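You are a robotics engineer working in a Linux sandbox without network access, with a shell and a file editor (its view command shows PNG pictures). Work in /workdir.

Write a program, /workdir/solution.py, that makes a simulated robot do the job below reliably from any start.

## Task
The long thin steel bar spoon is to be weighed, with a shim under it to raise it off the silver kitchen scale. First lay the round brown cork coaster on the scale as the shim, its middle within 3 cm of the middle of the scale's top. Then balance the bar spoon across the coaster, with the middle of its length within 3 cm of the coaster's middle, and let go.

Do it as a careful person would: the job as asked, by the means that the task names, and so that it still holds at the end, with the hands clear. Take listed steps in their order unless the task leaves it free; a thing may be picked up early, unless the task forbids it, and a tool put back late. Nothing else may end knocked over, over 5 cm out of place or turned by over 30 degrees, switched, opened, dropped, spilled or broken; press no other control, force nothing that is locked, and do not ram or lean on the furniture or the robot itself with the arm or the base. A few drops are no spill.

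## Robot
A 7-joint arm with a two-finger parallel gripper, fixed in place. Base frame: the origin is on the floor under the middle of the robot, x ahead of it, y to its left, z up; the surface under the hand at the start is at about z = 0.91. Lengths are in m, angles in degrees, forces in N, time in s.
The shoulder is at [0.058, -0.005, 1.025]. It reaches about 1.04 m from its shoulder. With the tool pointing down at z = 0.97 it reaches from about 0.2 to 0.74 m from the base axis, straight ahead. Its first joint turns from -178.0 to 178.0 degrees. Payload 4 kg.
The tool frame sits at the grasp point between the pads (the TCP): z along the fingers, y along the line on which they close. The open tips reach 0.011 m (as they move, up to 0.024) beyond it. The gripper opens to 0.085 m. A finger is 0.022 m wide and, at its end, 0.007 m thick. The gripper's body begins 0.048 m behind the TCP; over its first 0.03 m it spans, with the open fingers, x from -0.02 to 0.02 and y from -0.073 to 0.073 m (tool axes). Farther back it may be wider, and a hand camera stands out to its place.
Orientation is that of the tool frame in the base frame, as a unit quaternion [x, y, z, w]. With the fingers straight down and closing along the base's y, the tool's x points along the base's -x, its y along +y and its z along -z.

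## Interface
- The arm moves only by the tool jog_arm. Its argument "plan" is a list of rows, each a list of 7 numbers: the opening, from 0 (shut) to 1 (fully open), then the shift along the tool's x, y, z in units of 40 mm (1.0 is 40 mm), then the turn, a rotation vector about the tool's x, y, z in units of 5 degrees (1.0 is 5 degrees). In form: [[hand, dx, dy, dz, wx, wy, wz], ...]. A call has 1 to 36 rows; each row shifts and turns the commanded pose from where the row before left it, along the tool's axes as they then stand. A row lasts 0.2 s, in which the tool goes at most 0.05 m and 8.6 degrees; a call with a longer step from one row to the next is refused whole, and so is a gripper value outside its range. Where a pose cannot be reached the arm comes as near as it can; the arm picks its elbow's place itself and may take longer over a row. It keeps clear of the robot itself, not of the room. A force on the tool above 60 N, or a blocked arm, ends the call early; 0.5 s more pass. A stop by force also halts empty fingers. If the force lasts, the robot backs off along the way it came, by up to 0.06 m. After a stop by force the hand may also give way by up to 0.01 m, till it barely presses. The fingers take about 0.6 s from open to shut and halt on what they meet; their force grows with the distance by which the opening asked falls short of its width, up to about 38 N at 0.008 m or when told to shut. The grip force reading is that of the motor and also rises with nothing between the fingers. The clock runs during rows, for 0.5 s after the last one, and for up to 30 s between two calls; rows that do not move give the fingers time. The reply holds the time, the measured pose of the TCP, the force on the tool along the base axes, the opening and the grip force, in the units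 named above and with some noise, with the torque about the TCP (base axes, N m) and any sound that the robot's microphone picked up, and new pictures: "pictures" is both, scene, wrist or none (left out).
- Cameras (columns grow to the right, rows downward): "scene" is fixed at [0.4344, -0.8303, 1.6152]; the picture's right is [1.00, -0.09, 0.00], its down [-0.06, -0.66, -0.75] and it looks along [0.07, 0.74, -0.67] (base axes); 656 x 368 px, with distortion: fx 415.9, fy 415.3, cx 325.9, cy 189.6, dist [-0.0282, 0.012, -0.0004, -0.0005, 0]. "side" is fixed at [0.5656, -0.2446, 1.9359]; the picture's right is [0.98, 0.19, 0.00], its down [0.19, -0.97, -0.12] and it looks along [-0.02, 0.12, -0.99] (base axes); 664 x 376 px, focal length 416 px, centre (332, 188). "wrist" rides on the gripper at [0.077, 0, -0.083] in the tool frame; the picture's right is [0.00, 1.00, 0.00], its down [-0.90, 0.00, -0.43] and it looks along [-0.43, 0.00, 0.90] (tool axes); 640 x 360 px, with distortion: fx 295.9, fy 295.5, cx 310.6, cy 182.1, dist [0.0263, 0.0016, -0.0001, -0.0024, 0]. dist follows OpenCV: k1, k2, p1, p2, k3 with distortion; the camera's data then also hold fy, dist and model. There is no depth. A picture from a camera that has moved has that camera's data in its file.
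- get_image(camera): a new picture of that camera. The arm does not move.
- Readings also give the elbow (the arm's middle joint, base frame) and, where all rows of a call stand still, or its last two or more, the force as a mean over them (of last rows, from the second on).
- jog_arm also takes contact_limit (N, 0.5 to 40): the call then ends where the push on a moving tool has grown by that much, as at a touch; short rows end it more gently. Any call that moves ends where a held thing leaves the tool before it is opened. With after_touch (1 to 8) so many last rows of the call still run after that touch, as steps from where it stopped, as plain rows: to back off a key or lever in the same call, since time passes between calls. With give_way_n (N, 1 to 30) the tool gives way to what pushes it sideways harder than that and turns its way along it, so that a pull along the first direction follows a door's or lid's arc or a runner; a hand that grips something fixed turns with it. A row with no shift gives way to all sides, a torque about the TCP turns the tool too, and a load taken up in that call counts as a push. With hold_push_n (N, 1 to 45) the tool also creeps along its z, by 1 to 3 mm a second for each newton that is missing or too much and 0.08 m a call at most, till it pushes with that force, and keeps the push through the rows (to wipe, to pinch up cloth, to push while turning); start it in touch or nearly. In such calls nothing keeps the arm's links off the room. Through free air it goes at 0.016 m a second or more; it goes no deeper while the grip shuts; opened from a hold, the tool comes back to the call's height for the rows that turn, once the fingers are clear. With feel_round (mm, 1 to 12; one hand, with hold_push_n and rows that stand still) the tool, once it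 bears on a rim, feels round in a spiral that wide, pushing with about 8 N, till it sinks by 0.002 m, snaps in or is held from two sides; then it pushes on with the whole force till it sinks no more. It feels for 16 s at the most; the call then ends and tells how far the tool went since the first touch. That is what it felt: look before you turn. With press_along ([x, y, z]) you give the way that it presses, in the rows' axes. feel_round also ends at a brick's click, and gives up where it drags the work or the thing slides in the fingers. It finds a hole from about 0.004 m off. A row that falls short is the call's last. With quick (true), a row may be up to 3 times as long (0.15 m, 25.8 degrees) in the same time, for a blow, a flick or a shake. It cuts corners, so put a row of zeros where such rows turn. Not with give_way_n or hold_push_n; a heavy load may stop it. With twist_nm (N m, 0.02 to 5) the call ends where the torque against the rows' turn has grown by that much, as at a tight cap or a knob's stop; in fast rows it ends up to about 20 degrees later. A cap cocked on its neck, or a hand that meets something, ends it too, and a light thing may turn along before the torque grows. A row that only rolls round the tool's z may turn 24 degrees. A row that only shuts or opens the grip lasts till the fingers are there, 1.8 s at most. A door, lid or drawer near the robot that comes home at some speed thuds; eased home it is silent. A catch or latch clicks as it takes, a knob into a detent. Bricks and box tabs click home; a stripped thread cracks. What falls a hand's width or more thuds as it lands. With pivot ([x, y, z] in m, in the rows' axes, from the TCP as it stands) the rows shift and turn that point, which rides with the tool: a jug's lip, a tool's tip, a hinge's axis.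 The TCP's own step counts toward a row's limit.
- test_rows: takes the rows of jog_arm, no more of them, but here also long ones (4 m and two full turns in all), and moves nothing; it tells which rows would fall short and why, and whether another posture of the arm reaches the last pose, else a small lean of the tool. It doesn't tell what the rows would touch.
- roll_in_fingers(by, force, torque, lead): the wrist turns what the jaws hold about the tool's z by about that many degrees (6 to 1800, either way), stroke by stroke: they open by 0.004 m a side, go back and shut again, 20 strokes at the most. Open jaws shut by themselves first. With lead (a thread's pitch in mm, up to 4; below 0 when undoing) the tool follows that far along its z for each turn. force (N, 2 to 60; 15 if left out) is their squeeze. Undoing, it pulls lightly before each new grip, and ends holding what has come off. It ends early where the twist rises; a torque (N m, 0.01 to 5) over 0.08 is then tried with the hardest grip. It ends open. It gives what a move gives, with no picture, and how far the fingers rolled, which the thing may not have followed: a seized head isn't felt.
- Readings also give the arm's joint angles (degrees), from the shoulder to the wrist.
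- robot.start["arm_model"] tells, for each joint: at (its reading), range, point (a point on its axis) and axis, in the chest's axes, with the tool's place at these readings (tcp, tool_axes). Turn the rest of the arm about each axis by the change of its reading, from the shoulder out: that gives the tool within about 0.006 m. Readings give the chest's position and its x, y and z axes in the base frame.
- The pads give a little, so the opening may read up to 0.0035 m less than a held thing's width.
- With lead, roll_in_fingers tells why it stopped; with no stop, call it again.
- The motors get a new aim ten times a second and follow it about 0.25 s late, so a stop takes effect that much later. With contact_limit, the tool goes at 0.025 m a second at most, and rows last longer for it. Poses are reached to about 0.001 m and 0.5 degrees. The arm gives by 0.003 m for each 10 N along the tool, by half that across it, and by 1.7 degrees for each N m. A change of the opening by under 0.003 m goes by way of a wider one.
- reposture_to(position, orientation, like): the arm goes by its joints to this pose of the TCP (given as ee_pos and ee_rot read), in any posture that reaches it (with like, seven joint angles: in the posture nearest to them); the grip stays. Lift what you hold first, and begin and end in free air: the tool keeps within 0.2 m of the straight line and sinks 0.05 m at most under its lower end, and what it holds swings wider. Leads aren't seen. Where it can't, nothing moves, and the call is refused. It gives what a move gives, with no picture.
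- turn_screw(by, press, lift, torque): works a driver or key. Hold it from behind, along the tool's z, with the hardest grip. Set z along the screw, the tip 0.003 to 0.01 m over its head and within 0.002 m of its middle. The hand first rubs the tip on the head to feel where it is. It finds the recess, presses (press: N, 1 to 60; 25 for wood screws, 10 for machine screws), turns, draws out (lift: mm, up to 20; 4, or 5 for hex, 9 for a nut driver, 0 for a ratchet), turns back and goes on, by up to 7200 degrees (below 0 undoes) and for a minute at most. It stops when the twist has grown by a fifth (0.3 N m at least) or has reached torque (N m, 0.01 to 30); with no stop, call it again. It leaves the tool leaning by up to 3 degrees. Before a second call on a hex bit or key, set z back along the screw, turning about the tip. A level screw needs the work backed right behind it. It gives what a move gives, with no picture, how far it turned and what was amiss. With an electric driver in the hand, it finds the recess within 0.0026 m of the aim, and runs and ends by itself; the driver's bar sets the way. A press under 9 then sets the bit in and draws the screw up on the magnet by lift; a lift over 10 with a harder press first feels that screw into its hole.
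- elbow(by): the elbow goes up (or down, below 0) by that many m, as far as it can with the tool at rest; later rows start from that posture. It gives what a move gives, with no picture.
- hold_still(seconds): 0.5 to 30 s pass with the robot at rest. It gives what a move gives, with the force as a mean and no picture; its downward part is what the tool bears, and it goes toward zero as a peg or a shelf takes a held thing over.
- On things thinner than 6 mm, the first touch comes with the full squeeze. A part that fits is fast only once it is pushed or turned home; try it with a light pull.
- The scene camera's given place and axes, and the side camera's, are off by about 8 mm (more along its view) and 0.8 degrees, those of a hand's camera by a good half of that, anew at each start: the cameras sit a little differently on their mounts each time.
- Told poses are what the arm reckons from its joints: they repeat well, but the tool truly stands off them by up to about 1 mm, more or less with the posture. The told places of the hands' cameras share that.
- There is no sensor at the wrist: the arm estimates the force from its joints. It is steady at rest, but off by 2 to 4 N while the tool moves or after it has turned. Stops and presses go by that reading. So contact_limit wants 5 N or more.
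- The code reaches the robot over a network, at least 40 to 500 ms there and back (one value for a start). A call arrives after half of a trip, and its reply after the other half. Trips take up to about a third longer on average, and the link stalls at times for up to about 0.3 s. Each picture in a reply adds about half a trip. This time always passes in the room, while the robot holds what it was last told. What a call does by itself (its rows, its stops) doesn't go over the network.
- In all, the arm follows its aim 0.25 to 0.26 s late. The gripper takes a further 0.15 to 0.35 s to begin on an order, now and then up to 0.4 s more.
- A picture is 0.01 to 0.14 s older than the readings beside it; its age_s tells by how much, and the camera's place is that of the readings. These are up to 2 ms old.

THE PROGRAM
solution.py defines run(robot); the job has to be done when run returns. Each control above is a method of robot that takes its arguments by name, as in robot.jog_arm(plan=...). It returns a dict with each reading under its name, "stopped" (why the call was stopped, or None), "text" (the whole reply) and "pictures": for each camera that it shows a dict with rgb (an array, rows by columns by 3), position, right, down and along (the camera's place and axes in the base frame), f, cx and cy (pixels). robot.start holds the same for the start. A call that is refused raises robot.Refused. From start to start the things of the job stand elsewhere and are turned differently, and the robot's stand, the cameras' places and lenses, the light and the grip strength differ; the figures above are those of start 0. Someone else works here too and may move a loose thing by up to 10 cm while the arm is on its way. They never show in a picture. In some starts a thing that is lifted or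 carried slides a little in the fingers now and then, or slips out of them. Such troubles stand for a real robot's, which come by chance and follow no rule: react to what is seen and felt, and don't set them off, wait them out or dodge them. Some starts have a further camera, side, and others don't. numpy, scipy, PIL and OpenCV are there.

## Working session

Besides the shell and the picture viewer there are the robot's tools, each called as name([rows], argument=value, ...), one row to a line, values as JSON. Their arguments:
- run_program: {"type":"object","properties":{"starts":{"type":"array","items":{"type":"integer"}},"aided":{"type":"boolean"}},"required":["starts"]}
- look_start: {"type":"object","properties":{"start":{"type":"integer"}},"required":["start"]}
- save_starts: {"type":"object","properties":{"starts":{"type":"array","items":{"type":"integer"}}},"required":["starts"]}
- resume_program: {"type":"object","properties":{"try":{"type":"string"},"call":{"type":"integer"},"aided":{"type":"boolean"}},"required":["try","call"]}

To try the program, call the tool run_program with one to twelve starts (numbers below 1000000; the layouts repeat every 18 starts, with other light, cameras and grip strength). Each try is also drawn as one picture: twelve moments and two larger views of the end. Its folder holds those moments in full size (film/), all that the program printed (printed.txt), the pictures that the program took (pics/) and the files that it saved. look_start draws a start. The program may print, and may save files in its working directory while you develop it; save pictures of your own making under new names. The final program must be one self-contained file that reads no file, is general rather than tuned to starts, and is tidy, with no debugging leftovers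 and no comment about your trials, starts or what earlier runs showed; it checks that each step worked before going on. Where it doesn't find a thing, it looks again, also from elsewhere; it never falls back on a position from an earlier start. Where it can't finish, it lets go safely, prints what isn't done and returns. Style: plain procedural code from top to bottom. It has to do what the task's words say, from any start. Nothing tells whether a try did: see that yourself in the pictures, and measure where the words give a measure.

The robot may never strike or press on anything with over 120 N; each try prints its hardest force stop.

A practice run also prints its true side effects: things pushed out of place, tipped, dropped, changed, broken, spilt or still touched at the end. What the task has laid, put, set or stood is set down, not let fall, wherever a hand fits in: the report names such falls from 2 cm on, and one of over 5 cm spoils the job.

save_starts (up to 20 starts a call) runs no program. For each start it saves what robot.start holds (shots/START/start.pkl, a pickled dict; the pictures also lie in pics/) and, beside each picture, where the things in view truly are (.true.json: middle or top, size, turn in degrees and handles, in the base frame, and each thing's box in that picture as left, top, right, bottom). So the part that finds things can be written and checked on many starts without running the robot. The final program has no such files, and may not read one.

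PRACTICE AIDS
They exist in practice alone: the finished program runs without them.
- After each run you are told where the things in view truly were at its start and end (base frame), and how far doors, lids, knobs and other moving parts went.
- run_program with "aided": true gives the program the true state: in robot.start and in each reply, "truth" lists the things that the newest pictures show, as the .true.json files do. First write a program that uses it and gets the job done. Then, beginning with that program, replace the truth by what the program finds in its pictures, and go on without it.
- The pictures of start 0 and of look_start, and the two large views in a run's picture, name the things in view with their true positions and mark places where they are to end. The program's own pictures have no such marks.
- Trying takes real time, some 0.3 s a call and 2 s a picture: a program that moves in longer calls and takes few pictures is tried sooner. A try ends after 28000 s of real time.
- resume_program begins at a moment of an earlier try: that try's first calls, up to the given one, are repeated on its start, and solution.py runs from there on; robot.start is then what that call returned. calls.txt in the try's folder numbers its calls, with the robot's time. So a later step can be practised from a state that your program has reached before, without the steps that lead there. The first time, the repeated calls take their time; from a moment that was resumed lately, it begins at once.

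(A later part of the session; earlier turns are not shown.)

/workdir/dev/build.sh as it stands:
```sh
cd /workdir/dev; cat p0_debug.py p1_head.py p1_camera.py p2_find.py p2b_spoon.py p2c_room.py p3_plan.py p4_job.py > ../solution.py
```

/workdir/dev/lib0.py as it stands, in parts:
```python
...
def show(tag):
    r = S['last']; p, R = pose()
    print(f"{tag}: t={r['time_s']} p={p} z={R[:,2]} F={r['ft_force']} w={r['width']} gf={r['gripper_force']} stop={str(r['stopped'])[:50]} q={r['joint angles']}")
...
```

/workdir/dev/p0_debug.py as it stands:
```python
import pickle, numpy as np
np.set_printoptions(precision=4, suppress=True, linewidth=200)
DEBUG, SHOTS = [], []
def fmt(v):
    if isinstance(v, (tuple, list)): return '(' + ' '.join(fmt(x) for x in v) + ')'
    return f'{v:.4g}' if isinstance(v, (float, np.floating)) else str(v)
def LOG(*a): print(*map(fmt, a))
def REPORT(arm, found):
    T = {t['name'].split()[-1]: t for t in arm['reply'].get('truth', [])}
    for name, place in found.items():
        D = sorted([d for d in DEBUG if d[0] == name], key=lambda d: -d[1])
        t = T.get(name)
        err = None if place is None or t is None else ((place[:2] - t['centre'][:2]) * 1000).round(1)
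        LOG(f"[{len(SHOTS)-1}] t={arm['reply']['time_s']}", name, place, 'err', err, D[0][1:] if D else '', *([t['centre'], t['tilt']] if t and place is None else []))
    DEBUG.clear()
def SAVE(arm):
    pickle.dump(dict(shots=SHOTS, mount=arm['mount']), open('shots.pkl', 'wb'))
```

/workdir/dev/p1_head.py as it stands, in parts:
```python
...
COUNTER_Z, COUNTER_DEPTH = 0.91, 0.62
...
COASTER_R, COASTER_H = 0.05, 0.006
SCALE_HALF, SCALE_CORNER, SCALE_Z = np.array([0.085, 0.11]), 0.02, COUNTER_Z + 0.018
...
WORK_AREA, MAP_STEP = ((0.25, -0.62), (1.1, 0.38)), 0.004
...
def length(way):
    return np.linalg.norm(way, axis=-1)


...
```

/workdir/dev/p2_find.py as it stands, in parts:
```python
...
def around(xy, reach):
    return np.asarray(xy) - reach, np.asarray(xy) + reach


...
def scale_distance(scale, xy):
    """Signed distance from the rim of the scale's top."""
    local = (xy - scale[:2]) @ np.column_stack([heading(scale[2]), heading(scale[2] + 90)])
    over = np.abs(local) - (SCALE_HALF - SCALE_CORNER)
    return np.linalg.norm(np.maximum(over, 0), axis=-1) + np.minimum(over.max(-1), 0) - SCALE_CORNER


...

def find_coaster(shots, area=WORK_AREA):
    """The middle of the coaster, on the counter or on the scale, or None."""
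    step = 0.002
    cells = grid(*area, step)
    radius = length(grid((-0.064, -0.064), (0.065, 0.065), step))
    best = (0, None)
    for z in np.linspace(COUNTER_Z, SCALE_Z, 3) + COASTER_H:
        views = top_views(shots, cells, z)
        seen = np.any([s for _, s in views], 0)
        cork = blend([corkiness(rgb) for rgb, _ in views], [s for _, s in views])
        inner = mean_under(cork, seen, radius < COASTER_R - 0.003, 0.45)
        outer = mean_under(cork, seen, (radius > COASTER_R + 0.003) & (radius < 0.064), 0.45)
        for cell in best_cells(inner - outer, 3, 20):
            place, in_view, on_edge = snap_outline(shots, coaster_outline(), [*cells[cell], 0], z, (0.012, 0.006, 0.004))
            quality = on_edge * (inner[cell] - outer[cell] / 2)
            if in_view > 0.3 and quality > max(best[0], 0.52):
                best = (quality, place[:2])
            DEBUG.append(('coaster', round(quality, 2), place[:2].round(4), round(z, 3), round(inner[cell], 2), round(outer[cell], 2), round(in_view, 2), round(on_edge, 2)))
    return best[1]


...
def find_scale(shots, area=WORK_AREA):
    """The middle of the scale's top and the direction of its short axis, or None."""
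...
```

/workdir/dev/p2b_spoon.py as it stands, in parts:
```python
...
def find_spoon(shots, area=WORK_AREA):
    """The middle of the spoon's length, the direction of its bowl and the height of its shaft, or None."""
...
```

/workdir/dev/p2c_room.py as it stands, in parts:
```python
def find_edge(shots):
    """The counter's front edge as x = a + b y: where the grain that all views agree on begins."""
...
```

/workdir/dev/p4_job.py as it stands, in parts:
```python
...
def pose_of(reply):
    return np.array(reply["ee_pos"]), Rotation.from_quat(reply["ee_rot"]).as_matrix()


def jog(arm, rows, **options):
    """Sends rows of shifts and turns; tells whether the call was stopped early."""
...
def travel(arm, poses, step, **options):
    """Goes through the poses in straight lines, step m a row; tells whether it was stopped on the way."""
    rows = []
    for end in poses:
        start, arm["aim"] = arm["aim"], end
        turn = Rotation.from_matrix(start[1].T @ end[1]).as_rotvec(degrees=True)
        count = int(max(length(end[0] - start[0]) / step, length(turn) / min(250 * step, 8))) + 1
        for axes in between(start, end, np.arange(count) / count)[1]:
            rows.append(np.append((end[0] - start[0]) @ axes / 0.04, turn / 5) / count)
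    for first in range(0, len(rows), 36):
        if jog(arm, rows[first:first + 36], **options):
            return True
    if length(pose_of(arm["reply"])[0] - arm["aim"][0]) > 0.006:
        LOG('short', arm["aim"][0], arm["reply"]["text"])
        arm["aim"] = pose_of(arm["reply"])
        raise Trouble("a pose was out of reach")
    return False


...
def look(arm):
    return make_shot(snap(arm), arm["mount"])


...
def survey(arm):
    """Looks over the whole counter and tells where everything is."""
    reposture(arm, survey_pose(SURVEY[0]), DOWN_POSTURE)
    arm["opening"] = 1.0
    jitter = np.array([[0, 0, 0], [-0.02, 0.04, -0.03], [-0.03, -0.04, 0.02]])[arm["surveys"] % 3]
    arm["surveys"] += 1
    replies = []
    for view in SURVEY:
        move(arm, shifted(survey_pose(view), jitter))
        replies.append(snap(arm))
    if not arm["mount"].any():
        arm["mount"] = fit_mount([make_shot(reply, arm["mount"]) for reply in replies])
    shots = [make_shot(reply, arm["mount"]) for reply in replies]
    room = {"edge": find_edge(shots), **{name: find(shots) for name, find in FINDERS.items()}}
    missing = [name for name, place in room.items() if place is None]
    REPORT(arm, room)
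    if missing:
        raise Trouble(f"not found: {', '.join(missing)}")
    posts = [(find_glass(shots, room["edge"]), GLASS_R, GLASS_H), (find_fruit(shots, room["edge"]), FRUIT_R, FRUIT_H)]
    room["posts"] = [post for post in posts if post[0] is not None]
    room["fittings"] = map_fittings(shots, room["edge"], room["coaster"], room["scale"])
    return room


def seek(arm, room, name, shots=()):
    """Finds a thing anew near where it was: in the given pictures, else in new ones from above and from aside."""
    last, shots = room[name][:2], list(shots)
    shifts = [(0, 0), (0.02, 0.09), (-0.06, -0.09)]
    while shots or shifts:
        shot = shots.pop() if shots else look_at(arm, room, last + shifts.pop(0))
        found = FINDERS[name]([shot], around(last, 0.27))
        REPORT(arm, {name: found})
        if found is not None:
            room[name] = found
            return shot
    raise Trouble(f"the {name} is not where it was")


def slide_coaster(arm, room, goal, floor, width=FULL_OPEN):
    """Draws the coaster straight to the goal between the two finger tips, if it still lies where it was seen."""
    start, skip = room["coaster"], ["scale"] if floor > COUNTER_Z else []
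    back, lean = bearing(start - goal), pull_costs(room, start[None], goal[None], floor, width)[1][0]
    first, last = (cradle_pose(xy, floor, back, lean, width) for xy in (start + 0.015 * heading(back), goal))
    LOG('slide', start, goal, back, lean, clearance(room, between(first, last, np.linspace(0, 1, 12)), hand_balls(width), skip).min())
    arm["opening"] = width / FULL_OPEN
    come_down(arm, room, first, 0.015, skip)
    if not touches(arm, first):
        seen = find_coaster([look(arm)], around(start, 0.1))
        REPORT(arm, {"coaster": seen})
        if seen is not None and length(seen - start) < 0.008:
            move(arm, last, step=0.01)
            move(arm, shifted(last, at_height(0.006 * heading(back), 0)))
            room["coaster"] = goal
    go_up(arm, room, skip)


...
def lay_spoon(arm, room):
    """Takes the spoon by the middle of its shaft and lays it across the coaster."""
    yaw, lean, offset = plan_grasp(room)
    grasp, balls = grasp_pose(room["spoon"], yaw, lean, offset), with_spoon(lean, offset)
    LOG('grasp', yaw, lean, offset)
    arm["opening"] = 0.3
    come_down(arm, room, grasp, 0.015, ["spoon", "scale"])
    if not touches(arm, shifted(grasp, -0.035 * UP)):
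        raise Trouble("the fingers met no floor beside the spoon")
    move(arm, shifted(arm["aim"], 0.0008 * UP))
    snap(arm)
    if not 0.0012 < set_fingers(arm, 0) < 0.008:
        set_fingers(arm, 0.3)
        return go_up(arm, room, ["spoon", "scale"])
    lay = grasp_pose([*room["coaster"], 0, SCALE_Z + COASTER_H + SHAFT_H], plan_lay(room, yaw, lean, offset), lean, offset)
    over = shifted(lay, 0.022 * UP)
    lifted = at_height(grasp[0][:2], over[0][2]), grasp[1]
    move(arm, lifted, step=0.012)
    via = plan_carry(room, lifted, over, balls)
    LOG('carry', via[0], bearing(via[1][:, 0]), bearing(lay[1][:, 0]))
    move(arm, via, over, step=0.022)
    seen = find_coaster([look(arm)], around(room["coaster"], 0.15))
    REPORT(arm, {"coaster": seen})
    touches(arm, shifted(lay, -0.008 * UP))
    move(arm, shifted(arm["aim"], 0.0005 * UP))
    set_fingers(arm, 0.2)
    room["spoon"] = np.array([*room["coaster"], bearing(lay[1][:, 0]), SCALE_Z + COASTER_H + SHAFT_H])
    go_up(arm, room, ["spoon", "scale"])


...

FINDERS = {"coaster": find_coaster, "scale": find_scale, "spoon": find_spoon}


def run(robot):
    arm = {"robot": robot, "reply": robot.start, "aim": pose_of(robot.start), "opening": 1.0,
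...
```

View /workdir/dev/m.png

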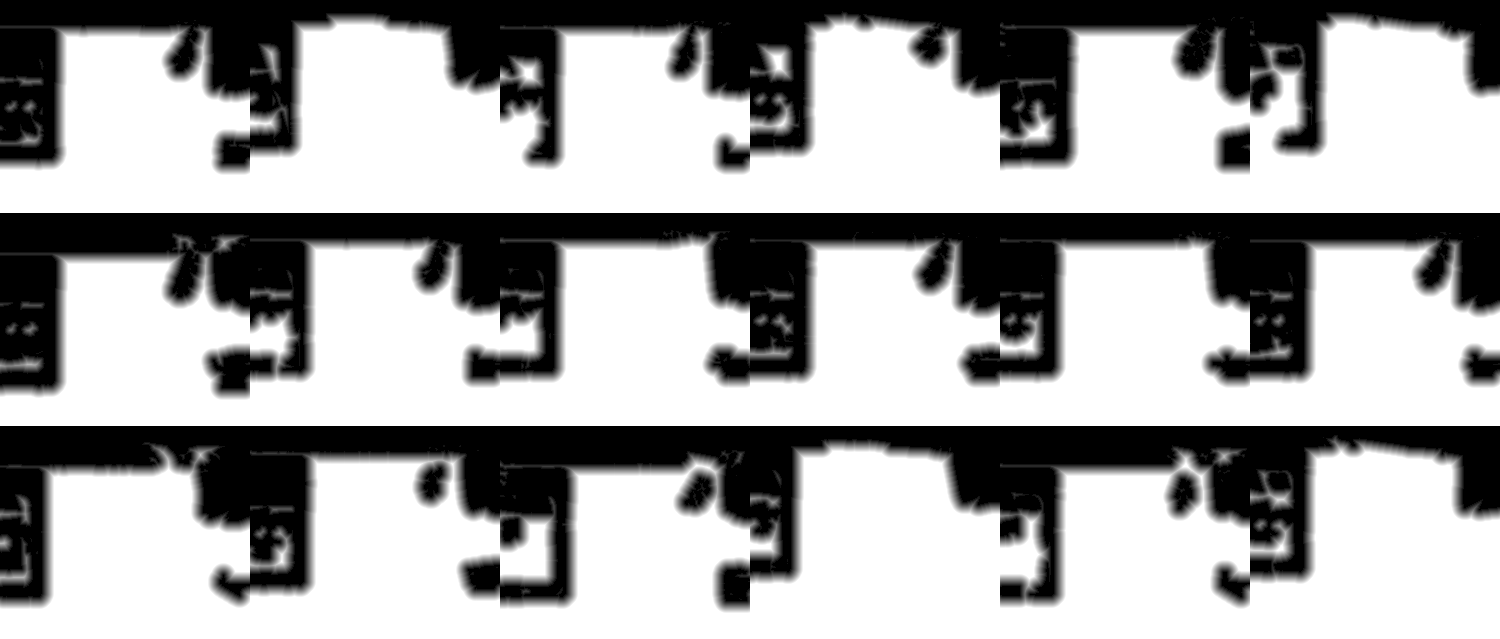

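run_program(starts=[1,7,9], aided=true)

```text
start 1: the program ran to its end; ended at 179 s after 99 calls; force stops 0; side effects: none; picture: runs/015_start1/film.png
truly, at the start (base frame, m): coaster middle [0.506, -0.03, 0.913], turned 177.0 degrees; kitchen scale middle [0.657, -0.305, 0.919], turned -86.0 degrees; bar spoon middle [0.734, 0.074, 0.914], turned 0.0 degrees; tall glass middle [0.767, -0.04, 0.985], turned -90.0 degrees; kitchen scale tare button middle [0.575, -0.366, 0.929], slid to -0.0 (shut 0.0, open 0.002)
truly, at the end (base frame, m): coaster middle [0.506, -0.03, 0.913], turned 177.0 degrees; kitchen scale middle [0.657, -0.305, 0.919], turned -86.0 degrees; bar spoon middle [0.734, 0.074, 0.914], turned 0.0 degrees; tall glass middle [0.767, -0.04, 0.985], turned -90.0 degrees; kitchen scale tare button middle [0.575, -0.366, 0.929], slid to -0.0 (shut 0.0, open 0.002); pineapple middle [0.9, -0.28, 1.045], turned -90.0 degrees
truly, parts that move: kitchen scale tare button slides from 0 (shut) to 2 (open) mm: -0 at the start, -0 to -0 on the way, -0 at the end; top back bar drawer slides from 0 (shut) to 475 (open) mm: 0 at the start, 0 to 0 on the way, 0 at the end
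] t=64.0 coaster [ 0.5047 -0.0301] err [-1.3 -0.1] (0.98 [ 0.5047 -0.0301] 0.916 1 0.03 1 1)
slide [ 0.5047 -0.0301] [ 0.4424 -0.04  ] 8.986 0 0.05016
[10] t=70.5 coaster None err None (1 [ 0.5055 -0.0299] 0.916 1 0 0.23 1) (0.506 -0.03 0.913) 0
[11] t=75.9 coaster [ 0.5048 -0.0298] err [-1.2  0.2] (0.98 [ 0.5048 -0.0298] 0.916 1 0.04 1 1)
slide [ 0.5048 -0.0298] [ 0.4424 -0.04  ] 9.271 0 0.04982
[12] t=82.2 coaster None err None (1 [ 0.5053 -0.0297] 0.916 1 0 0.23 1) (0.506 -0.03 0.913) 0
[13] t=87.3 coaster [ 0.5047 -0.03  ] err [-1.3 -0. ] (0.99 [ 0.5047 -0.03  ] 0.916 1 0.02 1 1)
slide [ 0.5047 -0.03  ] [ 0.4424 -0.04  ] 9.118 0 0.05006
[14] t=93.8 coaster None err None (1 [ 0.5048 -0.0297] 0.916 1 0 0.23 1) (0.506 -0.03 0.913) 0
[15] t=99.0 coaster [ 0.5047 -0.0297] err [-1.3  0.3] (0.99 [ 0.5047 -0.0297] 0.916 1 0.03 1 1)
slide [ 0.5047 -0.0297] [ 0.4424 -0.04  ] 9.384 0 0.04979
[16] t=105.4 coaster None err None (1 [ 0.505  -0.0297] 0.916 1 0 0.22 1) (0.506 -0.03 0.913) 0
[17] t=110.6 coaster [ 0.5048 -0.03  ] err [-1.2  0. ] (0.98 [ 0.5048 -0.03  ] 0.916 1 0.05 1 1)
slide [ 0.5048 -0.03  ] [ 0.4424 -0.04  ] 9.117 0 0.04997
[18] t=117.0 coaster None err None (1 [ 0.5051 -0.0298] 0.916 1 0 0.22 1) (0.506 -0.03 0.913) 0
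[19] t=122.1 coaster [ 0.5047 -0.0301] err [-1.3 -0.1] (0.97 [ 0.5047 -0.0301] 0.916 1 0.06 1 1)
slide [ 0.5047 -0.0301] [ 0.4424 -0.04  ] 9.052 0 0.0501
[20] t=128.9 coaster None err None (1 [ 0.505  -0.0296] 0.916 1 0 0.23 1) (0.506 -0.03 0.913) 0
[21] t=134.2 coaster [ 0.5049 -0.03  ] err [-1.1 -0. ] (0.97 [ 0.5049 -0.03  ] 0.916 1 0.06 1 1)
slide [ 0.5049 -0.03  ] [ 0.4424 -0.04  ] 9.09 0 0.04995
[22] t=140.8 coaster None err None (1 [ 0.5053 -0.0298] 0.916 1 0 0.22 1) (0.506 -0.03 0.913) 0
[23] t=146.0 coaster [ 0.5048 -0.0301] err [-1.2 -0.1] (0.98 [ 0.5048 -0.0301] 0.916 1 0.05 1 1)
slide [ 0.5048 -0.0301] [ 0.4424 -0.04  ] 9.016 0 0.05008
[24] t=152.6 coaster None err None (1 [ 0.505  -0.0298] 0.916 1 -0 0.24 1) (0.506 -0.03 0.913) 0
[25] t=157.9 coaster [ 0.5049 -0.0302] err [-1.1 -0.2] (0.97 [ 0.5049 -0.0302] 0.916 1 0.05 1 1)
slide [ 0.5049 -0.0302] [ 0.4424 -0.04  ] 8.914 0 0.05009
[26] t=164.5 coaster None err None (1 [ 0.5052 -0.0298] 0.916 1 -0 0.23 1) (0.506 -0.03 0.913) 0
[27] t=170.0 coaster [ 0.5047 -0.03  ] err [-1.3 -0. ] (0.98 [ 0.5047 -0.03  ] 0.916 1 0.04 1 1)
slide [ 0.5047 -0.03  ] [ 0.4424 -0.04  ] 9.081 0 0.05007
[28] t=176.3 coaster None err None (1 [ 0.5052 -0.03  ] 0.916 1 0 0.24 1) (0.506 -0.03 0.913) 0

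start 7: the program ran to its end; ended at 291 s after 100 calls; force stops 0; side effects: none; picture: runs/015_start7/film.png
truly, at the start (base frame, m): coaster middle [0.619, -0.246, 0.913], turned -1.0 degrees; kitchen scale middle [0.455, -0.347, 0.919], turned 9.0 degrees; bar spoon middle [0.511, -0.095, 0.914], turned 0.0 degrees; kitchen scale tare button middle [0.523, -0.423, 0.929], slid to -0.0 (shut 0.0, open 0.002)
truly, at the end (base frame, m): coaster middle [0.648, -0.339, 0.913], turned 1.0 degrees; kitchen scale middle [0.455, -0.347, 0.919], turned 9.0 degrees; bar spoon middle [0.511, -0.095, 0.914], turned 0.0 degrees; kitchen scale tare button middle [0.523, -0.423, 0.929], slid to -0.0 (shut 0.0, open 0.002); tall glass middle [0.77, -0.223, 0.985], turned -90.0 degrees; pineapple middle [0.85, -0.33, 1.045], turned -90.0 degrees; top back bar drawer middle [0.625, -0.193, 0.787], slid to 0.0 (shut 0.0, open 0.475)
truly, parts that move: kitchen scale tare button slides from 0 (shut) to 2 (open) mm: -0 at the start, -0 to -0 on the way, -0 at the end; tap spout turns from 0 (shut) to 60 (open) degrees: 0 at the start, 0 to 0 on the way, 0 at the end; top back bar drawer slides from 0 (shut) to 475 (open) mm: 0 at the start, 0 to 0 on the way, 0 at the end; second back bar drawer slides from 0 (shut) to 475 (open) mm: 0 at the start, 0 to 0 on the way, 0 at the end; third back bar drawer slides from 0 (shut) to 475 (open) mm: 0 at the start, 0 to 0 on the way, 0 at the end
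83.03 18 0.02419
[20] t=173.5 coaster None err None (0.8 [ 0.6463 -0.3382] 0.916 0.86 0 0.23 0.93) (0.648 -0.339 0.913) 0
[21] t=181.3 coaster [ 0.6482 -0.3387] err [0.2 0.3] (0.95 [ 0.6482 -0.3387] 0.916 1 0.1 1 1)
[21] t=181.3 scale None err None (0.16 [  0.5518  -0.311  172.95  ] 0.34 0.56 0.48) (0.455 -0.347 0.919) 0
[22] t=187.6 scale [ 0.4551 -0.3464  8.6879] err [0.1 0.6] (0.67 [ 0.4551 -0.3464  8.6879] 0.68 0.9 0.97)
slide [ 0.6482 -0.3387] [ 0.6289 -0.18  ] -83.09 18 0.02425
[23] t=200.7 coaster None err None (0.78 [ 0.6463 -0.3381] 0.916 0.84 0 0.22 0.93) (0.648 -0.339 0.913) 0
[24] t=208.5 coaster [ 0.6483 -0.3388] err [0.3 0.2] (0.98 [ 0.6483 -0.3388] 0.916 1 0.04 1 1)
[24] t=208.5 scale None err None (0.16 [  0.5514  -0.3117 173.2122] 0.34 0.58 0.48) (0.455 -0.347 0.919) 0
[25] t=214.2 scale [ 0.4548 -0.3464  8.7765] err [-0.2  0.6] (0.68 [ 0.4548 -0.3464  8.7765] 0.68 0.9 1)
slide [ 0.6483 -0.3388] [ 0.6289 -0.18  ] -83.03 18 0.02419
[26] t=227.2 coaster None err None (0.8 [ 0.6462 -0.3381] 0.916 0.86 0 0.23 0.93) (0.648 -0.339 0.913) 0
[27] t=235.0 coaster [ 0.6485 -0.3389] err [0.5 0.1] (0.95 [ 0.6485 -0.3389] 0.916 1 0.1 1 1)
[27] t=235.0 scale None err None (0.18 [  0.5494  -0.3119 174.6852] 0.34 0.54 0.52) (0.455 -0.347 0.919) 0
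[28] t=240.9 scale [ 0.4551 -0.3465  8.7149] err [0.1 0.5] (0.68 [ 0.4551 -0.3465  8.7149] 0.68 0.92 1)
slide [ 0.6485 -0.3389] [ 0.6289 -0.18  ] -82.95 18 0.02411
[29] t=254.8 coaster None err None (0.78 [ 0.6465 -0.3378] 0.916 0.84 0 0.23 0.93) (0.648 -0.339 0.913) 0
[30] t=262.7 coaster [ 0.6483 -0.3388] err [0.3 0.2] (0.99 [ 0.6483 -0.3388] 0.916 1 0.01 1 1)
[30] t=262.7 scale None err None (0.2 [  0.5542  -0.3121 174.2293] 0.34 0.57 0.57) (0.455 -0.347 0.919) 0
[31] t=269.0 scale [ 0.4552 -0.3467  8.8514] err [0.2 0.3] (0.69 [ 0.4552 -0.3467  8.8514] 0.69 0.9 1)
slide [ 0.6483 -0.3388] [ 0.6289 -0.18  ] -83.03 18 0.02419
[32] t=283.1 coaster None err None (0.62 [ 0.6468 -0.3378] 0.916 0.84 0 0.22 0.74) (0.648 -0.339 0.913) 0
short [ 0.6133 -0.3388  1.12  ] time_s: 290.9
ee_pos: [0.6084, -0.3378, 1.1167]
ee_rot: [0.976, 0.0, 0.217, 0.003]
ft_force: [1.6, 0.1, -0.1]
ft_torque: [0.02, 0.43, -0.09]
width: 0.0851
gripper_force: 0.0
joint angles: [-47.1, 32.9, -17.2, 55.1, -4.5, 71.9, 34.9]
elbow: [0.2101, -0.1699, 1.3791]
joints allow a turn about the tool's z of: [230.0, -160.0]
chest position: [0.0, -0.0002, 1.0248]
chest axes: [[1.0, 0.0, 0.0], [0.0, 1.0, 0.0], [0.0, 0.0, 1.0]]
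Trouble a pose was out of reach

start 9: the program ran to its end; ended at 242 s after 99 calls; force stops 0; side effects: none; picture: runs/015_start9/film.png
truly, at the start (base frame, m): coaster middle [0.85, 0.068, 0.913], turned -180.0 degrees; kitchen scale middle [0.55, -0.374, 0.919], turned -46.0 degrees; bar spoon middle [0.715, -0.033, 0.914], turned 0.0 degrees; top back bar drawer middle [0.625, -0.193, 0.787], slid to 0.0 (shut 0.0, open 0.475); kitchen scale tare button middle [0.527, -0.473, 0.929], slid to -0.0 (shut 0.0, open 0.002); tall glass middle [0.81, -0.09, 0.985], turned -90.0 degrees
truly, at the end (base frame, m): coaster middle [0.85, 0.068, 0.913], turned -180.0 degrees; kitchen scale middle [0.55, -0.374, 0.919], turned -46.0 degrees; bar spoon middle [0.715, -0.033, 0.914], turned 0.0 degrees; tall glass middle [0.81, -0.09, 0.985], turned -90.0 degrees; tap spout middle [0.85, 0.43, 1.182], turned to 0.0 degrees (shut 0.0, open 60.0); tap lever middle [0.928, 0.37, 0.982], turned to 0.0 degrees (shut 0.0, open 40.0); squat spare rum bottle middle [0.825, 0.117, 1.531], turned -95.0 degrees; squat spare rum bottle middle [0.826, 0.009, 1.531], turned -91.0 degrees; pineapple middle [0.85, -0.33, 1.045], turned -90.0 degrees; liqueur bottle middle [0.815, -0.128, 1.536], turned -104.0 degrees; white rum bottle middle [0.822, 0.26, 1.544], turned -81.0 degrees
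truly, parts that move: top back bar drawer slides from 0 (shut) to 475 (open) mm: 0 at the start, 0 to 0 on the way, 0 at the end; kitchen scale tare button slides from 0 (shut) to 2 (open) mm: -0 at the start, -0 to -0 on the way, -0 at the end; tap spout turns from 0 (shut) to 60 (open) degrees: 0 at the start, 0 to 0 on the way, 0 at the end; tap lever turns from 0 (shut) to 40 (open) degrees: 0 at the start, 0 to 0 on the way, 0 at the end
.14 0.45)
[9] t=70.4 coaster [0.8425 0.0669] err [-7.5 -1.1] (0.94 [0.8425 0.0669] 0.925 1 0.12 1 1)
slide [0.8425 0.0669] [0.5289 0.04  ] 4.898 32 0.01443
[10] t=80.4 coaster None err None (0.93 [0.8502 0.0662] 0.916 0.93 -0 0.22 1) (0.85 0.068 0.913) 0
[11] t=86.8 coaster [0.8425 0.0662] err [-7.5 -1.8] (0.86 [0.8425 0.0662] 0.925 1 0.26 1 0.99)
slide [0.8425 0.0662] [0.5289 0.04  ] 4.768 32 0.01456
[12] t=96.7 coaster None err None (0.95 [0.8502 0.0662] 0.916 0.95 -0 0.22 1) (0.85 0.068 0.913) 0
[13] t=104.5 coaster [0.8425 0.0662] err [-7.5 -1.8] (0.88 [0.8425 0.0662] 0.925 1 0.18 1 0.97)
slide [0.8425 0.0662] [0.5289 0.04  ] 4.779 32 0.01451
[14] t=114.3 coaster None err None (0.94 [0.8501 0.0663] 0.916 0.94 -0 0.22 1) (0.85 0.068 0.913) 0
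[15] t=122.0 coaster [0.8424 0.066 ] err [-7.6 -2. ] (0.84 [0.8424 0.066 ] 0.925 1 0.26 1 0.97)
slide [0.8424 0.066 ] [0.5689 0.06  ] 1.26 32 0.01433
[16] t=133.4 coaster None err None (0.98 [0.8503 0.0661] 0.916 0.98 0 0.23 1) (0.85 0.068 0.913) 0
[17] t=140.5 coaster [0.8421 0.0665] err [-7.9 -1.5] (0.87 [0.8421 0.0665] 0.925 1 0.23 1 0.98)
slide [0.8421 0.0665] [0.5689 0.06  ] 1.354 32 0.01457
[18] t=150.9 coaster None err None (0.93 [0.85   0.0664] 0.916 0.93 -0 0.22 1) (0.85 0.068 0.913) 0
[19] t=157.3 coaster [0.8426 0.0661] err [-7.4 -1.9] (0.83 [0.8426 0.0661] 0.925 1 0.25 1 0.95)
slide [0.8426 0.0661] [0.5289 0.04  ] 4.765 32 0.01446
[20] t=167.4 coaster None err None (0.95 [0.8504 0.0663] 0.916 0.95 -0 0.23 1) (0.85 0.068 0.913) 0
[21] t=173.9 coaster [0.8424 0.0664] err [-7.6 -1.6] (0.88 [0.8424 0.0664] 0.925 1 0.25 1 1)
slide [0.8424 0.0664] [0.5289 0.04  ] 4.821 32 0.01456
[22] t=183.9 coaster None err None (0.98 [0.8502 0.0663] 0.916 0.98 -0 0.22 1) (0.85 0.068 0.913) 0
[23] t=191.6 coaster [0.8422 0.0662] err [-7.8 -1.8] (0.89 [0.8422 0.0662] 0.925 1 0.22 1 1)
slide [0.8422 0.0662] [0.5689 0.06  ] 1.295 32 0.01452
[24] t=202.4 coaster None err None (0.97 [0.8503 0.0662] 0.916 0.97 0 0.22 1) (0.85 0.068 0.913) 0
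[25] t=211.0 coaster [0.8424 0.0664] err [-7.6 -1.6] (0.89 [0.8424 0.0664] 0.925 1 0.17 1 0.98)
slide [0.8424 0.0664] [0.5289 0.04  ] 4.808 32 0.01456
[26] t=220.8 coaster None err None (0.97 [0.8501 0.066 ] 0.916 0.97 0 0.22 1) (0.85 0.068 0.913) 0
[27] t=227.2 coaster [0.8426 0.0666] err [-7.4 -1.4] (0.9 [0.8426 0.0666] 0.925 1 0.17 1 0.98)
slide [0.8426 0.0666] [0.5289 0.04  ] 4.844 32 0.01443
[28] t=237.2 coaster None err None (0.98 [0.8503 0.0663] 0.916 0.98 0 0.23 1) (0.85 0.068 0.913) 0
```

```bash
cd /workdir; for d in runs/015_*; do echo $d; cut -c1-220 $d/printed.txt; done
```

```text
runs/015_start1
[8] t=29.6 edge [0.4279 0.0009] err None (1 1)
[8] t=29.6 coaster [ 0.5048 -0.0302] err [-1.2 -0.2] (0.96 [ 0.5048 -0.0302] 0.916 0.98 0.05 1 1)
[8] t=29.6 scale [ 0.6556 -0.3048 93.7886] err [-1.4  0.2] (0.68 [ 0.6556 -0.3048 93.7886] 0.68 1 1)
[8] t=29.6 spoon [0.732  0.074  0.1042 0.913 ] err [-2.  0.] (0.71 [0.732 0.074 0.104] 0.913 0.97 0.11 0.57)
[9] t=64.0 coaster [ 0.5047 -0.0301] err [-1.3 -0.1] (0.98 [ 0.5047 -0.0301] 0.916 1 0.03 1 1)
slide [ 0.5047 -0.0301] [ 0.4424 -0.04  ] 8.986 0 0.05016
[10] t=70.5 coaster None err None (1 [ 0.5055 -0.0299] 0.916 1 0 0.23 1) (0.506 -0.03 0.913) 0
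[11] t=75.9 coaster [ 0.5048 -0.0298] err [-1.2  0.2] (0.98 [ 0.5048 -0.0298] 0.916 1 0.04 1 1)
slide [ 0.5048 -0.0298] [ 0.4424 -0.04  ] 9.271 0 0.04982
[12] t=82.2 coaster None err None (1 [ 0.5053 -0.0297] 0.916 1 0 0.23 1) (0.506 -0.03 0.913) 0
[13] t=87.3 coaster [ 0.5047 -0.03  ] err [-1.3 -0. ] (0.99 [ 0.5047 -0.03  ] 0.916 1 0.02 1 1)
slide [ 0.5047 -0.03  ] [ 0.4424 -0.04  ] 9.118 0 0.05006
[14] t=93.8 coaster None err None (1 [ 0.5048 -0.0297] 0.916 1 0 0.23 1) (0.506 -0.03 0.913) 0
[15] t=99.0 coaster [ 0.5047 -0.0297] err [-1.3  0.3] (0.99 [ 0.5047 -0.0297] 0.916 1 0.03 1 1)
slide [ 0.5047 -0.0297] [ 0.4424 -0.04  ] 9.384 0 0.04979
[16] t=105.4 coaster None err None (1 [ 0.505  -0.0297] 0.916 1 0 0.22 1) (0.506 -0.03 0.913) 0
[17] t=110.6 coaster [ 0.5048 -0.03  ] err [-1.2  0. ] (0.98 [ 0.5048 -0.03  ] 0.916 1 0.05 1 1)
slide [ 0.5048 -0.03  ] [ 0.4424 -0.04  ] 9.117 0 0.04997
[18] t=117.0 coaster None err None (1 [ 0.5051 -0.0298] 0.916 1 0 0.22 1) (0.506 -0.03 0.913) 0
[19] t=122.1 coaster [ 0.5047 -0.0301] err [-1.3 -0.1] (0.97 [ 0.5047 -0.0301] 0.916 1 0.06 1 1)
slide [ 0.5047 -0.0301] [ 0.4424 -0.04  ] 9.052 0 0.0501
[20] t=128.9 coaster None err None (1 [ 0.505  -0.0296] 0.916 1 0 0.23 1) (0.506 -0.03 0.913) 0
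[21] t=134.2 coaster [ 0.5049 -0.03  ] err [-1.1 -0. ] (0.97 [ 0.5049 -0.03  ] 0.916 1 0.06 1 1)
slide [ 0.5049 -0.03  ] [ 0.4424 -0.04  ] 9.09 0 0.04995
[22] t=140.8 coaster None err None (1 [ 0.5053 -0.0298] 0.916 1 0 0.22 1) (0.506 -0.03 0.913) 0
[23] t=146.0 coaster [ 0.5048 -0.0301] err [-1.2 -0.1] (0.98 [ 0.5048 -0.0301] 0.916 1 0.05 1 1)
slide [ 0.5048 -0.0301] [ 0.4424 -0.04  ] 9.016 0 0.05008
[24] t=152.6 coaster None err None (1 [ 0.505  -0.0298] 0.916 1 -0 0.24 1) (0.506 -0.03 0.913) 0
[25] t=157.9 coaster [ 0.5049 -0.0302] err [-1.1 -0.2] (0.97 [ 0.5049 -0.0302] 0.916 1 0.05 1 1)
slide [ 0.5049 -0.0302] [ 0.4424 -0.04  ] 8.914 0 0.05009
[26] t=164.5 coaster None err None (1 [ 0.5052 -0.0298] 0.916 1 -0 0.23 1) (0.506 -0.03 0.913) 0
[27] t=170.0 coaster [ 0.5047 -0.03  ] err [-1.3 -0. ] (0.98 [ 0.5047 -0.03  ] 0.916 1 0.04 1 1)
slide [ 0.5047 -0.03  ] [ 0.4424 -0.04  ] 9.081 0 0.05007
[28] t=176.3 coaster None err None (1 [ 0.5052 -0.03  ] 0.916 1 0 0.24 1) (0.506 -0.03 0.913) 0
runs/015_start7
[8] t=34.8 edge [ 0.3789 -0.0011] err None (1 0.86)
[8] t=34.8 coaster [ 0.619  -0.2455] err [0.  0.5] (0.97 [ 0.619  -0.2455] 0.916 1 0.07 1 1)
[8] t=34.8 scale [ 0.4553 -0.3457  8.8836] err [0.3 1.3] (0.7 [ 0.4553 -0.3457  8.8836] 0.7 1 1)
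[8] t=34.8 spoon [ 0.51  -0.095  0.     0.913] err [-1.  0.] (0.74 [ 0.51  -0.095  0.   ] 0.913 1 0.09 0.58)
[9] t=68.0 coaster [ 0.6188 -0.246 ] err [-0.2  0. ] (0.97 [ 0.6188 -0.246 ] 0.916 1 0.06 1 1)
[9] t=68.0 scale None err None (0.17 [ 0.5236 -0.3452 -1.    ] 0.31 0.63 0.54) (0.455 -0.347 0.919) 0
[10] t=74.2 scale [ 0.455  -0.3465  8.6606] err [-0.   0.5] (0.64 [ 0.455  -0.3465  8.6606] 0.69 0.89 0.94)
slide [ 0.6188 -0.246 ] [ 0.5489 -0.16  ] -50.87 18 0.01297
[11] t=87.2 coaster [ 0.6471 -0.3382] err [-0.9  0.8] (0.79 [ 0.6471 -0.3382] 0.916 0.81 0.04 0.88 1)
[12] t=94.9 coaster [ 0.648  -0.3382] err [-0.   0.8] (0.97 [ 0.648  -0.3382] 0.916 1 0.06 1 1)
[12] t=94.9 scale None err None (0.22 [ 0.5165 -0.3445 -1.6026] 0.33 0.62 0.67) (0.455 -0.347 0.919) 0
[13] t=100.5 scale [ 0.4551 -0.3468  8.9348] err [0.1 0.2] (0.66 [ 0.4551 -0.3468  8.9348] 0.67 0.89 0.98)
slide [ 0.648  -0.3382] [ 0.6289 -0.18  ] -83.13 18 0.02429
[14] t=115.0 coaster None err None (0.82 [ 0.6464 -0.3382] 0.916 0.88 0 0.23 0.93) (0.648 -0.339 0.913) 0
[15] t=122.9 coaster [ 0.6484 -0.339 ] err [0.4 0. ] (0.96 [ 0.6484 -0.339 ] 0.916 1 0.07 1 1)
[15] t=122.9 scale None err None (0.14 [  0.5523  -0.3119 173.6506] 0.34 0.56 0.43) (0.455 -0.347 0.919) 0
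[16] t=129.8 scale [ 0.4552 -0.3463  8.7752] err [0.2 0.7] (0.65 [ 0.4552 -0.3463  8.7752] 0.68 0.89 0.96)
slide [ 0.6484 -0.339 ] [ 0.6289 -0.18  ] -83 18 0.02416
[17] t=144.1 coaster None err None (0.81 [ 0.6461 -0.3382] 0.916 0.88 0 0.23 0.93) (0.648 -0.339 0.913) 0
[18] t=152.2 coaster [ 0.6483 -0.3388] err [0.3 0.2] (0.97 [ 0.6483 -0.3388] 0.916 1 0.06 1 1)
[18] t=152.2 scale None err None (0.19 [  0.5508  -0.3118 174.2342] 0.34 0.54 0.56) (0.455 -0.347 0.919) 0
[19] t=160.1 scale [ 0.4552 -0.3465  8.827 ] err [0.2 0.5] (0.65 [ 0.4552 -0.3465  8.827 ] 0.68 0.89 0.95)
slide [ 0.6483 -0.3388] [ 0.6289 -0.18  ] -83.03 18 0.02419
[20] t=173.5 coaster None err None (0.8 [ 0.6463 -0.3382] 0.916 0.86 0 0.23 0.93) (0.648 -0.339 0.913) 0
[21] t=181.3 coaster [ 0.6482 -0.3387] err [0.2 0.3] (0.95 [ 0.6482 -0.3387] 0.916 1 0.1 1 1)
[21] t=181.3 scale None err None (0.16 [  0.5518  -0.311  172.95  ] 0.34 0.56 0.48) (0.455 -0.347 0.919) 0
[22] t=187.6 scale [ 0.4551 -0.3464  8.6879] err [0.1 0.6] (0.67 [ 0.4551 -0.3464  8.6879] 0.68 0.9 0.97)
slide [ 0.6482 -0.3387] [ 0.6289 -0.18  ] -83.09 18 0.02425
[23] t=200.7 coaster None err None (0.78 [ 0.6463 -0.3381] 0.916 0.84 0 0.22 0.93) (0.648 -0.339 0.913) 0
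[24] t=208.5 coaster [ 0.6483 -0.3388] err [0.3 0.2] (0.98 [ 0.6483 -0.3388] 0.916 1 0.04 1 1)
[24] t=208.5 scale None err None (0.16 [  0.5514  -0.3117 173.2122] 0.34 0.58 0.48) (0.455 -0.347 0.919) 0
[25] t=214.2 scale [ 0.4548 -0.3464  8.7765] err [-0.2  0.6] (0.68 [ 0.4548 -0.3464  8.7765] 0.68 0.9 1)
slide [ 0.6483 -0.3388] [ 0.6289 -0.18  ] -83.03 18 0.02419
[26] t=227.2 coaster None err None (0.8 [ 0.6462 -0.3381] 0.916 0.86 0 0.23 0.93) (0.648 -0.339 0.913) 0
[27] t=235.0 coaster [ 0.6485 -0.3389] err [0.5 0.1] (0.95 [ 0.6485 -0.3389] 0.916 1 0.1 1 1)
[27] t=235.0 scale None err None (0.18 [  0.5494  -0.3119 174.6852] 0.34 0.54 0.52) (0.455 -0.347 0.919) 0
[28] t=240.9 scale [ 0.4551 -0.3465  8.7149] err [0.1 0.5] (0.68 [ 0.4551 -0.3465  8.7149] 0.68 0.92 1)
slide [ 0.6485 -0.3389] [ 0.6289 -0.18  ] -82.95 18 0.02411
[29] t=254.8 coaster None err None (0.78 [ 0.6465 -0.3378] 0.916 0.84 0 0.23 0.93) (0.648 -0.339 0.913) 0
[30] t=262.7 coaster [ 0.6483 -0.3388] err [0.3 0.2] (0.99 [ 0.6483 -0.3388] 0.916 1 0.01 1 1)
[30] t=262.7 scale None err None (0.2 [  0.5542  -0.3121 174.2293] 0.34 0.57 0.57) (0.455 -0.347 0.919) 0
[31] t=269.0 scale [ 0.4552 -0.3467  8.8514] err [0.2 0.3] (0.69 [ 0.4552 -0.3467  8.8514] 0.69 0.9 1)
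slide [ 0.6483 -0.3388] [ 0.6289 -0.18  ] -83.03 18 0.02419
[32] t=283.1 coaster None err None (0.62 [ 0.6468 -0.3378] 0.916 0.84 0 0.22 0.74) (0.648 -0.339 0.913) 0
short [ 0.6133 -0.3388  1.12  ] time_s: 290.9
ee_pos: [0.6084, -0.3378, 1.1167]
ee_rot: [0.976, 0.0, 0.217, 0.003]
ft_force: [1.6, 0.1, -0.1]
ft_torque: [0.02, 0.43, -0.09]
width: 0.0851
gripper_force: 0.0
joint angles: [-47.1, 32.9, -17.2, 55.1, -4.5, 71.9, 34.9]
elbow: [0.2101, -0.1699, 1.3791]
joints allow a turn about the tool's z of: [230.0, -160.0]
chest position: [0.0, -0.0002, 1.0248]
chest axes: [[1.0, 0.0, 0.0], [0.0, 1.0, 0.0], [0.0, 0.0, 1.0]]
Trouble a pose was out of reach
runs/015_start9
[8] t=36.0 edge [0.3789 0.0007] err None (1 1)
[8] t=36.0 coaster [0.8501 0.0664] err [ 0.1 -1.6] (0.73 [0.8501 0.0664] 0.916 1 0.31 1 0.87)
[8] t=36.0 scale [  0.5499  -0.3752 134.1606] err [-0.1 -1.2] (0.7 [  0.5499  -0.3752 134.1606] 0.7 1 1)
[8] t=36.0 spoon [ 0.711  -0.034   0.1042  0.913 ] err [-4. -1.] (0.57 [ 0.711 -0.034  0.104] 0.913 0.96 0.14 0.45)
[9] t=70.4 coaster [0.8425 0.0669] err [-7.5 -1.1] (0.94 [0.8425 0.0669] 0.925 1 0.12 1 1)
slide [0.8425 0.0669] [0.5289 0.04  ] 4.898 32 0.01443
[10] t=80.4 coaster None err None (0.93 [0.8502 0.0662] 0.916 0.93 -0 0.22 1) (0.85 0.068 0.913) 0
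[11] t=86.8 coaster [0.8425 0.0662] err [-7.5 -1.8] (0.86 [0.8425 0.0662] 0.925 1 0.26 1 0.99)
slide [0.8425 0.0662] [0.5289 0.04  ] 4.768 32 0.01456
[12] t=96.7 coaster None err None (0.95 [0.8502 0.0662] 0.916 0.95 -0 0.22 1) (0.85 0.068 0.913) 0
[13] t=104.5 coaster [0.8425 0.0662] err [-7.5 -1.8] (0.88 [0.8425 0.0662] 0.925 1 0.18 1 0.97)
slide [0.8425 0.0662] [0.5289 0.04  ] 4.779 32 0.01451
[14] t=114.3 coaster None err None (0.94 [0.8501 0.0663] 0.916 0.94 -0 0.22 1) (0.85 0.068 0.913) 0
[15] t=122.0 coaster [0.8424 0.066 ] err [-7.6 -2. ] (0.84 [0.8424 0.066 ] 0.925 1 0.26 1 0.97)
slide [0.8424 0.066 ] [0.5689 0.06  ] 1.26 32 0.01433
[16] t=133.4 coaster None err None (0.98 [0.8503 0.0661] 0.916 0.98 0 0.23 1) (0.85 0.068 0.913) 0
[17] t=140.5 coaster [0.8421 0.0665] err [-7.9 -1.5] (0.87 [0.8421 0.0665] 0.925 1 0.23 1 0.98)
slide [0.8421 0.0665] [0.5689 0.06  ] 1.354 32 0.01457
[18] t=150.9 coaster None err None (0.93 [0.85   0.0664] 0.916 0.93 -0 0.22 1) (0.85 0.068 0.913) 0
[19] t=157.3 coaster [0.8426 0.0661] err [-7.4 -1.9] (0.83 [0.8426 0.0661] 0.925 1 0.25 1 0.95)
slide [0.8426 0.0661] [0.5289 0.04  ] 4.765 32 0.01446
[20] t=167.4 coaster None err None (0.95 [0.8504 0.0663] 0.916 0.95 -0 0.23 1) (0.85 0.068 0.913) 0
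[21] t=173.9 coaster [0.8424 0.0664] err [-7.6 -1.6] (0.88 [0.8424 0.0664] 0.925 1 0.25 1 1)
slide [0.8424 0.0664] [0.5289 0.04  ] 4.821 32 0.01456
[22] t=183.9 coaster None err None (0.98 [0.8502 0.0663] 0.916 0.98 -0 0.22 1) (0.85 0.068 0.913) 0
[23] t=191.6 coaster [0.8422 0.0662] err [-7.8 -1.8] (0.89 [0.8422 0.0662] 0.925 1 0.22 1 1)
slide [0.8422 0.0662] [0.5689 0.06  ] 1.295 32 0.01452
[24] t=202.4 coaster None err None (0.97 [0.8503 0.0662] 0.916 0.97 0 0.22 1) (0.85 0.068 0.913) 0
[25] t=211.0 coaster [0.8424 0.0664] err [-7.6 -1.6] (0.89 [0.8424 0.0664] 0.925 1 0.17 1 0.98)
slide [0.8424 0.0664] [0.5289 0.04  ] 4.808 32 0.01456
[26] t=220.8 coaster None err None (0.97 [0.8501 0.066 ] 0.916 0.97 0 0.22 1) (0.85 0.068 0.913) 0
[27] t=227.2 coaster [0.8426 0.0666] err [-7.4 -1.4] (0.9 [0.8426 0.0666] 0.925 1 0.17 1 0.98)
slide [0.8426 0.0666] [0.5289 0.04  ] 4.844 32 0.01443
[28] t=237.2 coaster None err None (0.98 [0.8503 0.0663] 0.916 0.98 0 0.23 1) (0.85 0.068 0.913) 0
```

```bash
cd /workdir; python3 - <<'E'
def sub(f,a,b,n=1):
    s=open(f'dev/{f}.py').read(); assert a in s,(f,a); open(f'dev/{f}.py','w').write(s.replace(a,b))
sub('p0_debug',"def LOG(*a): print(*map(fmt, a))","def LOG(*a): print(*map(fmt, a), file=open('log.txt', 'a'))")
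sub('p2_find',"def find_coaster(shots, area=WORK_AREA):\n    \"\"\"The middle of the coaster, on the counter or on the scale, or None.\"\"\"",
 "def find_coaster(shots, scale, area=WORK_AREA):\n    \"\"\"The middle of the coaster, on the counter, leaning on the scale or on top of it; None if it doesn't show.\"\"\"")
sub('p2_find',"""            quality = on_edge * (inner[cell] - outer[cell] / 2)
            if in_view > 0.3 and quality > max(best[0], 0.52):
                best = (quality, place[:2])
""","""            quality = on_edge * (inner[cell] - outer[cell] / 2)
            likely = np.interp(scale_distance(scale, place[:2]), [0, 0.005, COASTER_R - 0.005, COASTER_R], [1, 0.5, 0.5, 0])
            rank = quality - 0.4 * abs(share - likely)
            if in_view > 0.15 and quality > 0.52 + max(0.4 - in_view, 0) / 2 and rank > best[0]:
                best = (rank, place[:2])
""")
sub('p2_find',"    for z in np.linspace(COUNTER_Z, SCALE_Z, 3) + COASTER_H:\n","    for share in (0, 0.5, 1):\n        z = COUNTER_Z + share * (SCALE_Z - COUNTER_Z) + COASTER_H\n")
sub('p2_find',"round(quality, 2), place[:2].round(4), round(z, 3)","round(rank, 2), place[:2].round(4), round(z, 3)")
sub('p2_find',"radius < COASTER_R - 0.003, 0.45)","radius < COASTER_R - 0.003, 0.3)")
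sub('p4_job',"""    if length(pose_of(arm["reply"])[0] - arm["aim"][0]) > 0.006:
""","""    if length(pose_of(arm["reply"])[0] - arm["aim"][0]) > 0.003:
        jog(arm, np.zeros((2, 6)))
    if length(pose_of(arm["reply"])[0] - arm["aim"][0]) > 0.008:
""")
sub('p4_job',"""    room = {"edge": find_edge(shots), **{name: find(shots) for name, find in FINDERS.items()}}
""","""    room = {"edge": find_edge(shots), "scale": find_scale(shots), "spoon": find_spoon(shots)}
    if room["scale"] is not None:
        room["coaster"] = find_coaster(shots, room["scale"])
""")
sub('p4_job',"""def seek(arm""","""def find_near(room, name, shot, reach):
    \"\"\"The place of a thing in one picture, within reach of where it was; None if it doesn't show there.\"\"\"
    area = around(room[name][:2], reach)
    if name == "coaster":
        return find_coaster([shot], room["scale"], area)
    return find_scale([shot], area) if name == "scale" else find_spoon([shot], area)


def seek(arm""")
sub('p4_job',"FINDERS[name]([shot], around(last, 0.27))","find_near(room, name, shot, 0.27)")
sub('p4_job',"find_coaster([look(arm)], around(start, 0.1))",'find_near(room, "coaster", look(arm), 0.1)')
sub('p4_job','find_coaster([look(arm)], around(room["coaster"], 0.15))','find_near(room, "coaster", look(arm), 0.15)')
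sub('p4_job','FINDERS = {"coaster": find_coaster, "scale": find_scale, "spoon": find_spoon}\n\n\n','')
E
sh dev/build.sh
```

```text
(no output)
```

run_program(starts=[1,7,9], aided=true)

```text
start 1: the program ran to its end; ended at 157 s after 64 calls; force stops 0; side effects: none; picture: runs/016_start1/film.png
truly, at the start (base frame, m): coaster middle [0.506, -0.03, 0.913], turned 177.0 degrees; kitchen scale middle [0.657, -0.305, 0.919], turned -86.0 degrees; bar spoon middle [0.734, 0.074, 0.914], turned 0.0 degrees; tall glass middle [0.767, -0.04, 0.985], turned -90.0 degrees; kitchen scale tare button middle [0.575, -0.366, 0.929], slid to -0.0 (shut 0.0, open 0.002)
truly, at the end (base frame, m): coaster middle [0.667, -0.302, 0.931], turned 151.0 degrees; kitchen scale middle [0.657, -0.305, 0.919], turned -86.0 degrees; bar spoon middle [0.666, -0.303, 0.936], turned -50.0 degrees; kitchen scale tare button middle [0.575, -0.366, 0.929], slid to -0.0 (shut 0.0, open 0.002); pineapple middle [0.9, -0.28, 1.045], turned -90.0 degrees; tall glass middle [0.767, -0.04, 0.985], turned -90.0 degrees
truly, parts that move: kitchen scale tare button slides from 0 (shut) to 2 (open) mm: -0 at the start, -0 to -0 on the way, -0 at the end; top back bar drawer slides from 0 (shut) to 475 (open) mm: 0 at the start, 0 to 0 on the way, 0 at the end; tap lever turns from 0 (shut) to 40 (open) degrees: 0 at the start, 0 to 0 on the way, 0 at the end
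Done

start 7: the program ran to its end; ended at 176 s after 62 calls; force stops 0; side effects: none; picture: runs/016_start7/film.png
truly, at the start (base frame, m): coaster middle [0.619, -0.246, 0.913], turned -1.0 degrees; kitchen scale middle [0.455, -0.347, 0.919], turned 9.0 degrees; bar spoon middle [0.511, -0.095, 0.914], turned 0.0 degrees; kitchen scale tare button middle [0.523, -0.423, 0.929], slid to -0.0 (shut 0.0, open 0.002)
truly, at the end (base frame, m): coaster middle [0.453, -0.347, 0.931], turned -28.0 degrees; kitchen scale middle [0.455, -0.347, 0.919], turned 9.0 degrees; bar spoon middle [0.511, -0.095, 0.914], turned 0.0 degrees; kitchen scale tare button middle [0.523, -0.423, 0.929], slid to -0.0 (shut 0.0, open 0.002)
truly, parts that move: kitchen scale tare button slides from 0 (shut) to 2 (open) mm: -0 at the start, -0 to -0 on the way, -0 at the end; tap spout turns from 0 (shut) to 60 (open) degrees: 0 at the start, 0 to 0 on the way, 0 at the end; top back bar drawer slides from 0 (shut) to 475 (open) mm: 0 at the start, 0 to 0 on the way, 0 at the end; second back bar drawer slides from 0 (shut) to 475 (open) mm: 0 at the start, 0 to 0 on the way, 0 at the end; third back bar drawer slides from 0 (shut) to 475 (open) mm: 0 at the start, 0 to 0 on the way, 0 at the end
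Trouble the coaster is not where it was

start 9: the program ran to its end; ended at 202 s after 74 calls; force stops 0; side effects: none; picture: runs/016_start9/film.png
truly, at the start (base frame, m): coaster middle [0.85, 0.068, 0.913], turned -180.0 degrees; kitchen scale middle [0.55, -0.374, 0.919], turned -46.0 degrees; bar spoon middle [0.715, -0.033, 0.914], turned 0.0 degrees; top back bar drawer middle [0.625, -0.193, 0.787], slid to 0.0 (shut 0.0, open 0.475); kitchen scale tare button middle [0.527, -0.473, 0.929], slid to -0.0 (shut 0.0, open 0.002); tall glass middle [0.81, -0.09, 0.985], turned -90.0 degrees
truly, at the end (base frame, m): coaster middle [0.55, -0.371, 0.931], turned 146.0 degrees; kitchen scale middle [0.55, -0.374, 0.919], turned -46.0 degrees; bar spoon middle [0.551, -0.371, 0.936], turned -26.0 degrees; kitchen scale tare button middle [0.527, -0.473, 0.929], slid to -0.0 (shut 0.0, open 0.002); pineapple middle [0.85, -0.33, 1.045], turned -90.0 degrees; tall glass middle [0.81, -0.09, 0.985], turned -90.0 degrees
truly, parts that move: top back bar drawer slides from 0 (shut) to 475 (open) mm: 0 at the start, 0 to 0 on the way, 0 at the end; kitchen scale tare button slides from 0 (shut) to 2 (open) mm: -0 at the start, -0 to -0 on the way, -0 at the end; tap spout turns from 0 (shut) to 60 (open) degrees: 0 at the start, 0 to 0 on the way, 0 at the end; tap lever turns from 0 (shut) to 40 (open) degrees: 0 at the start, 0 to 0 on the way, 0 at the end
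Done
```

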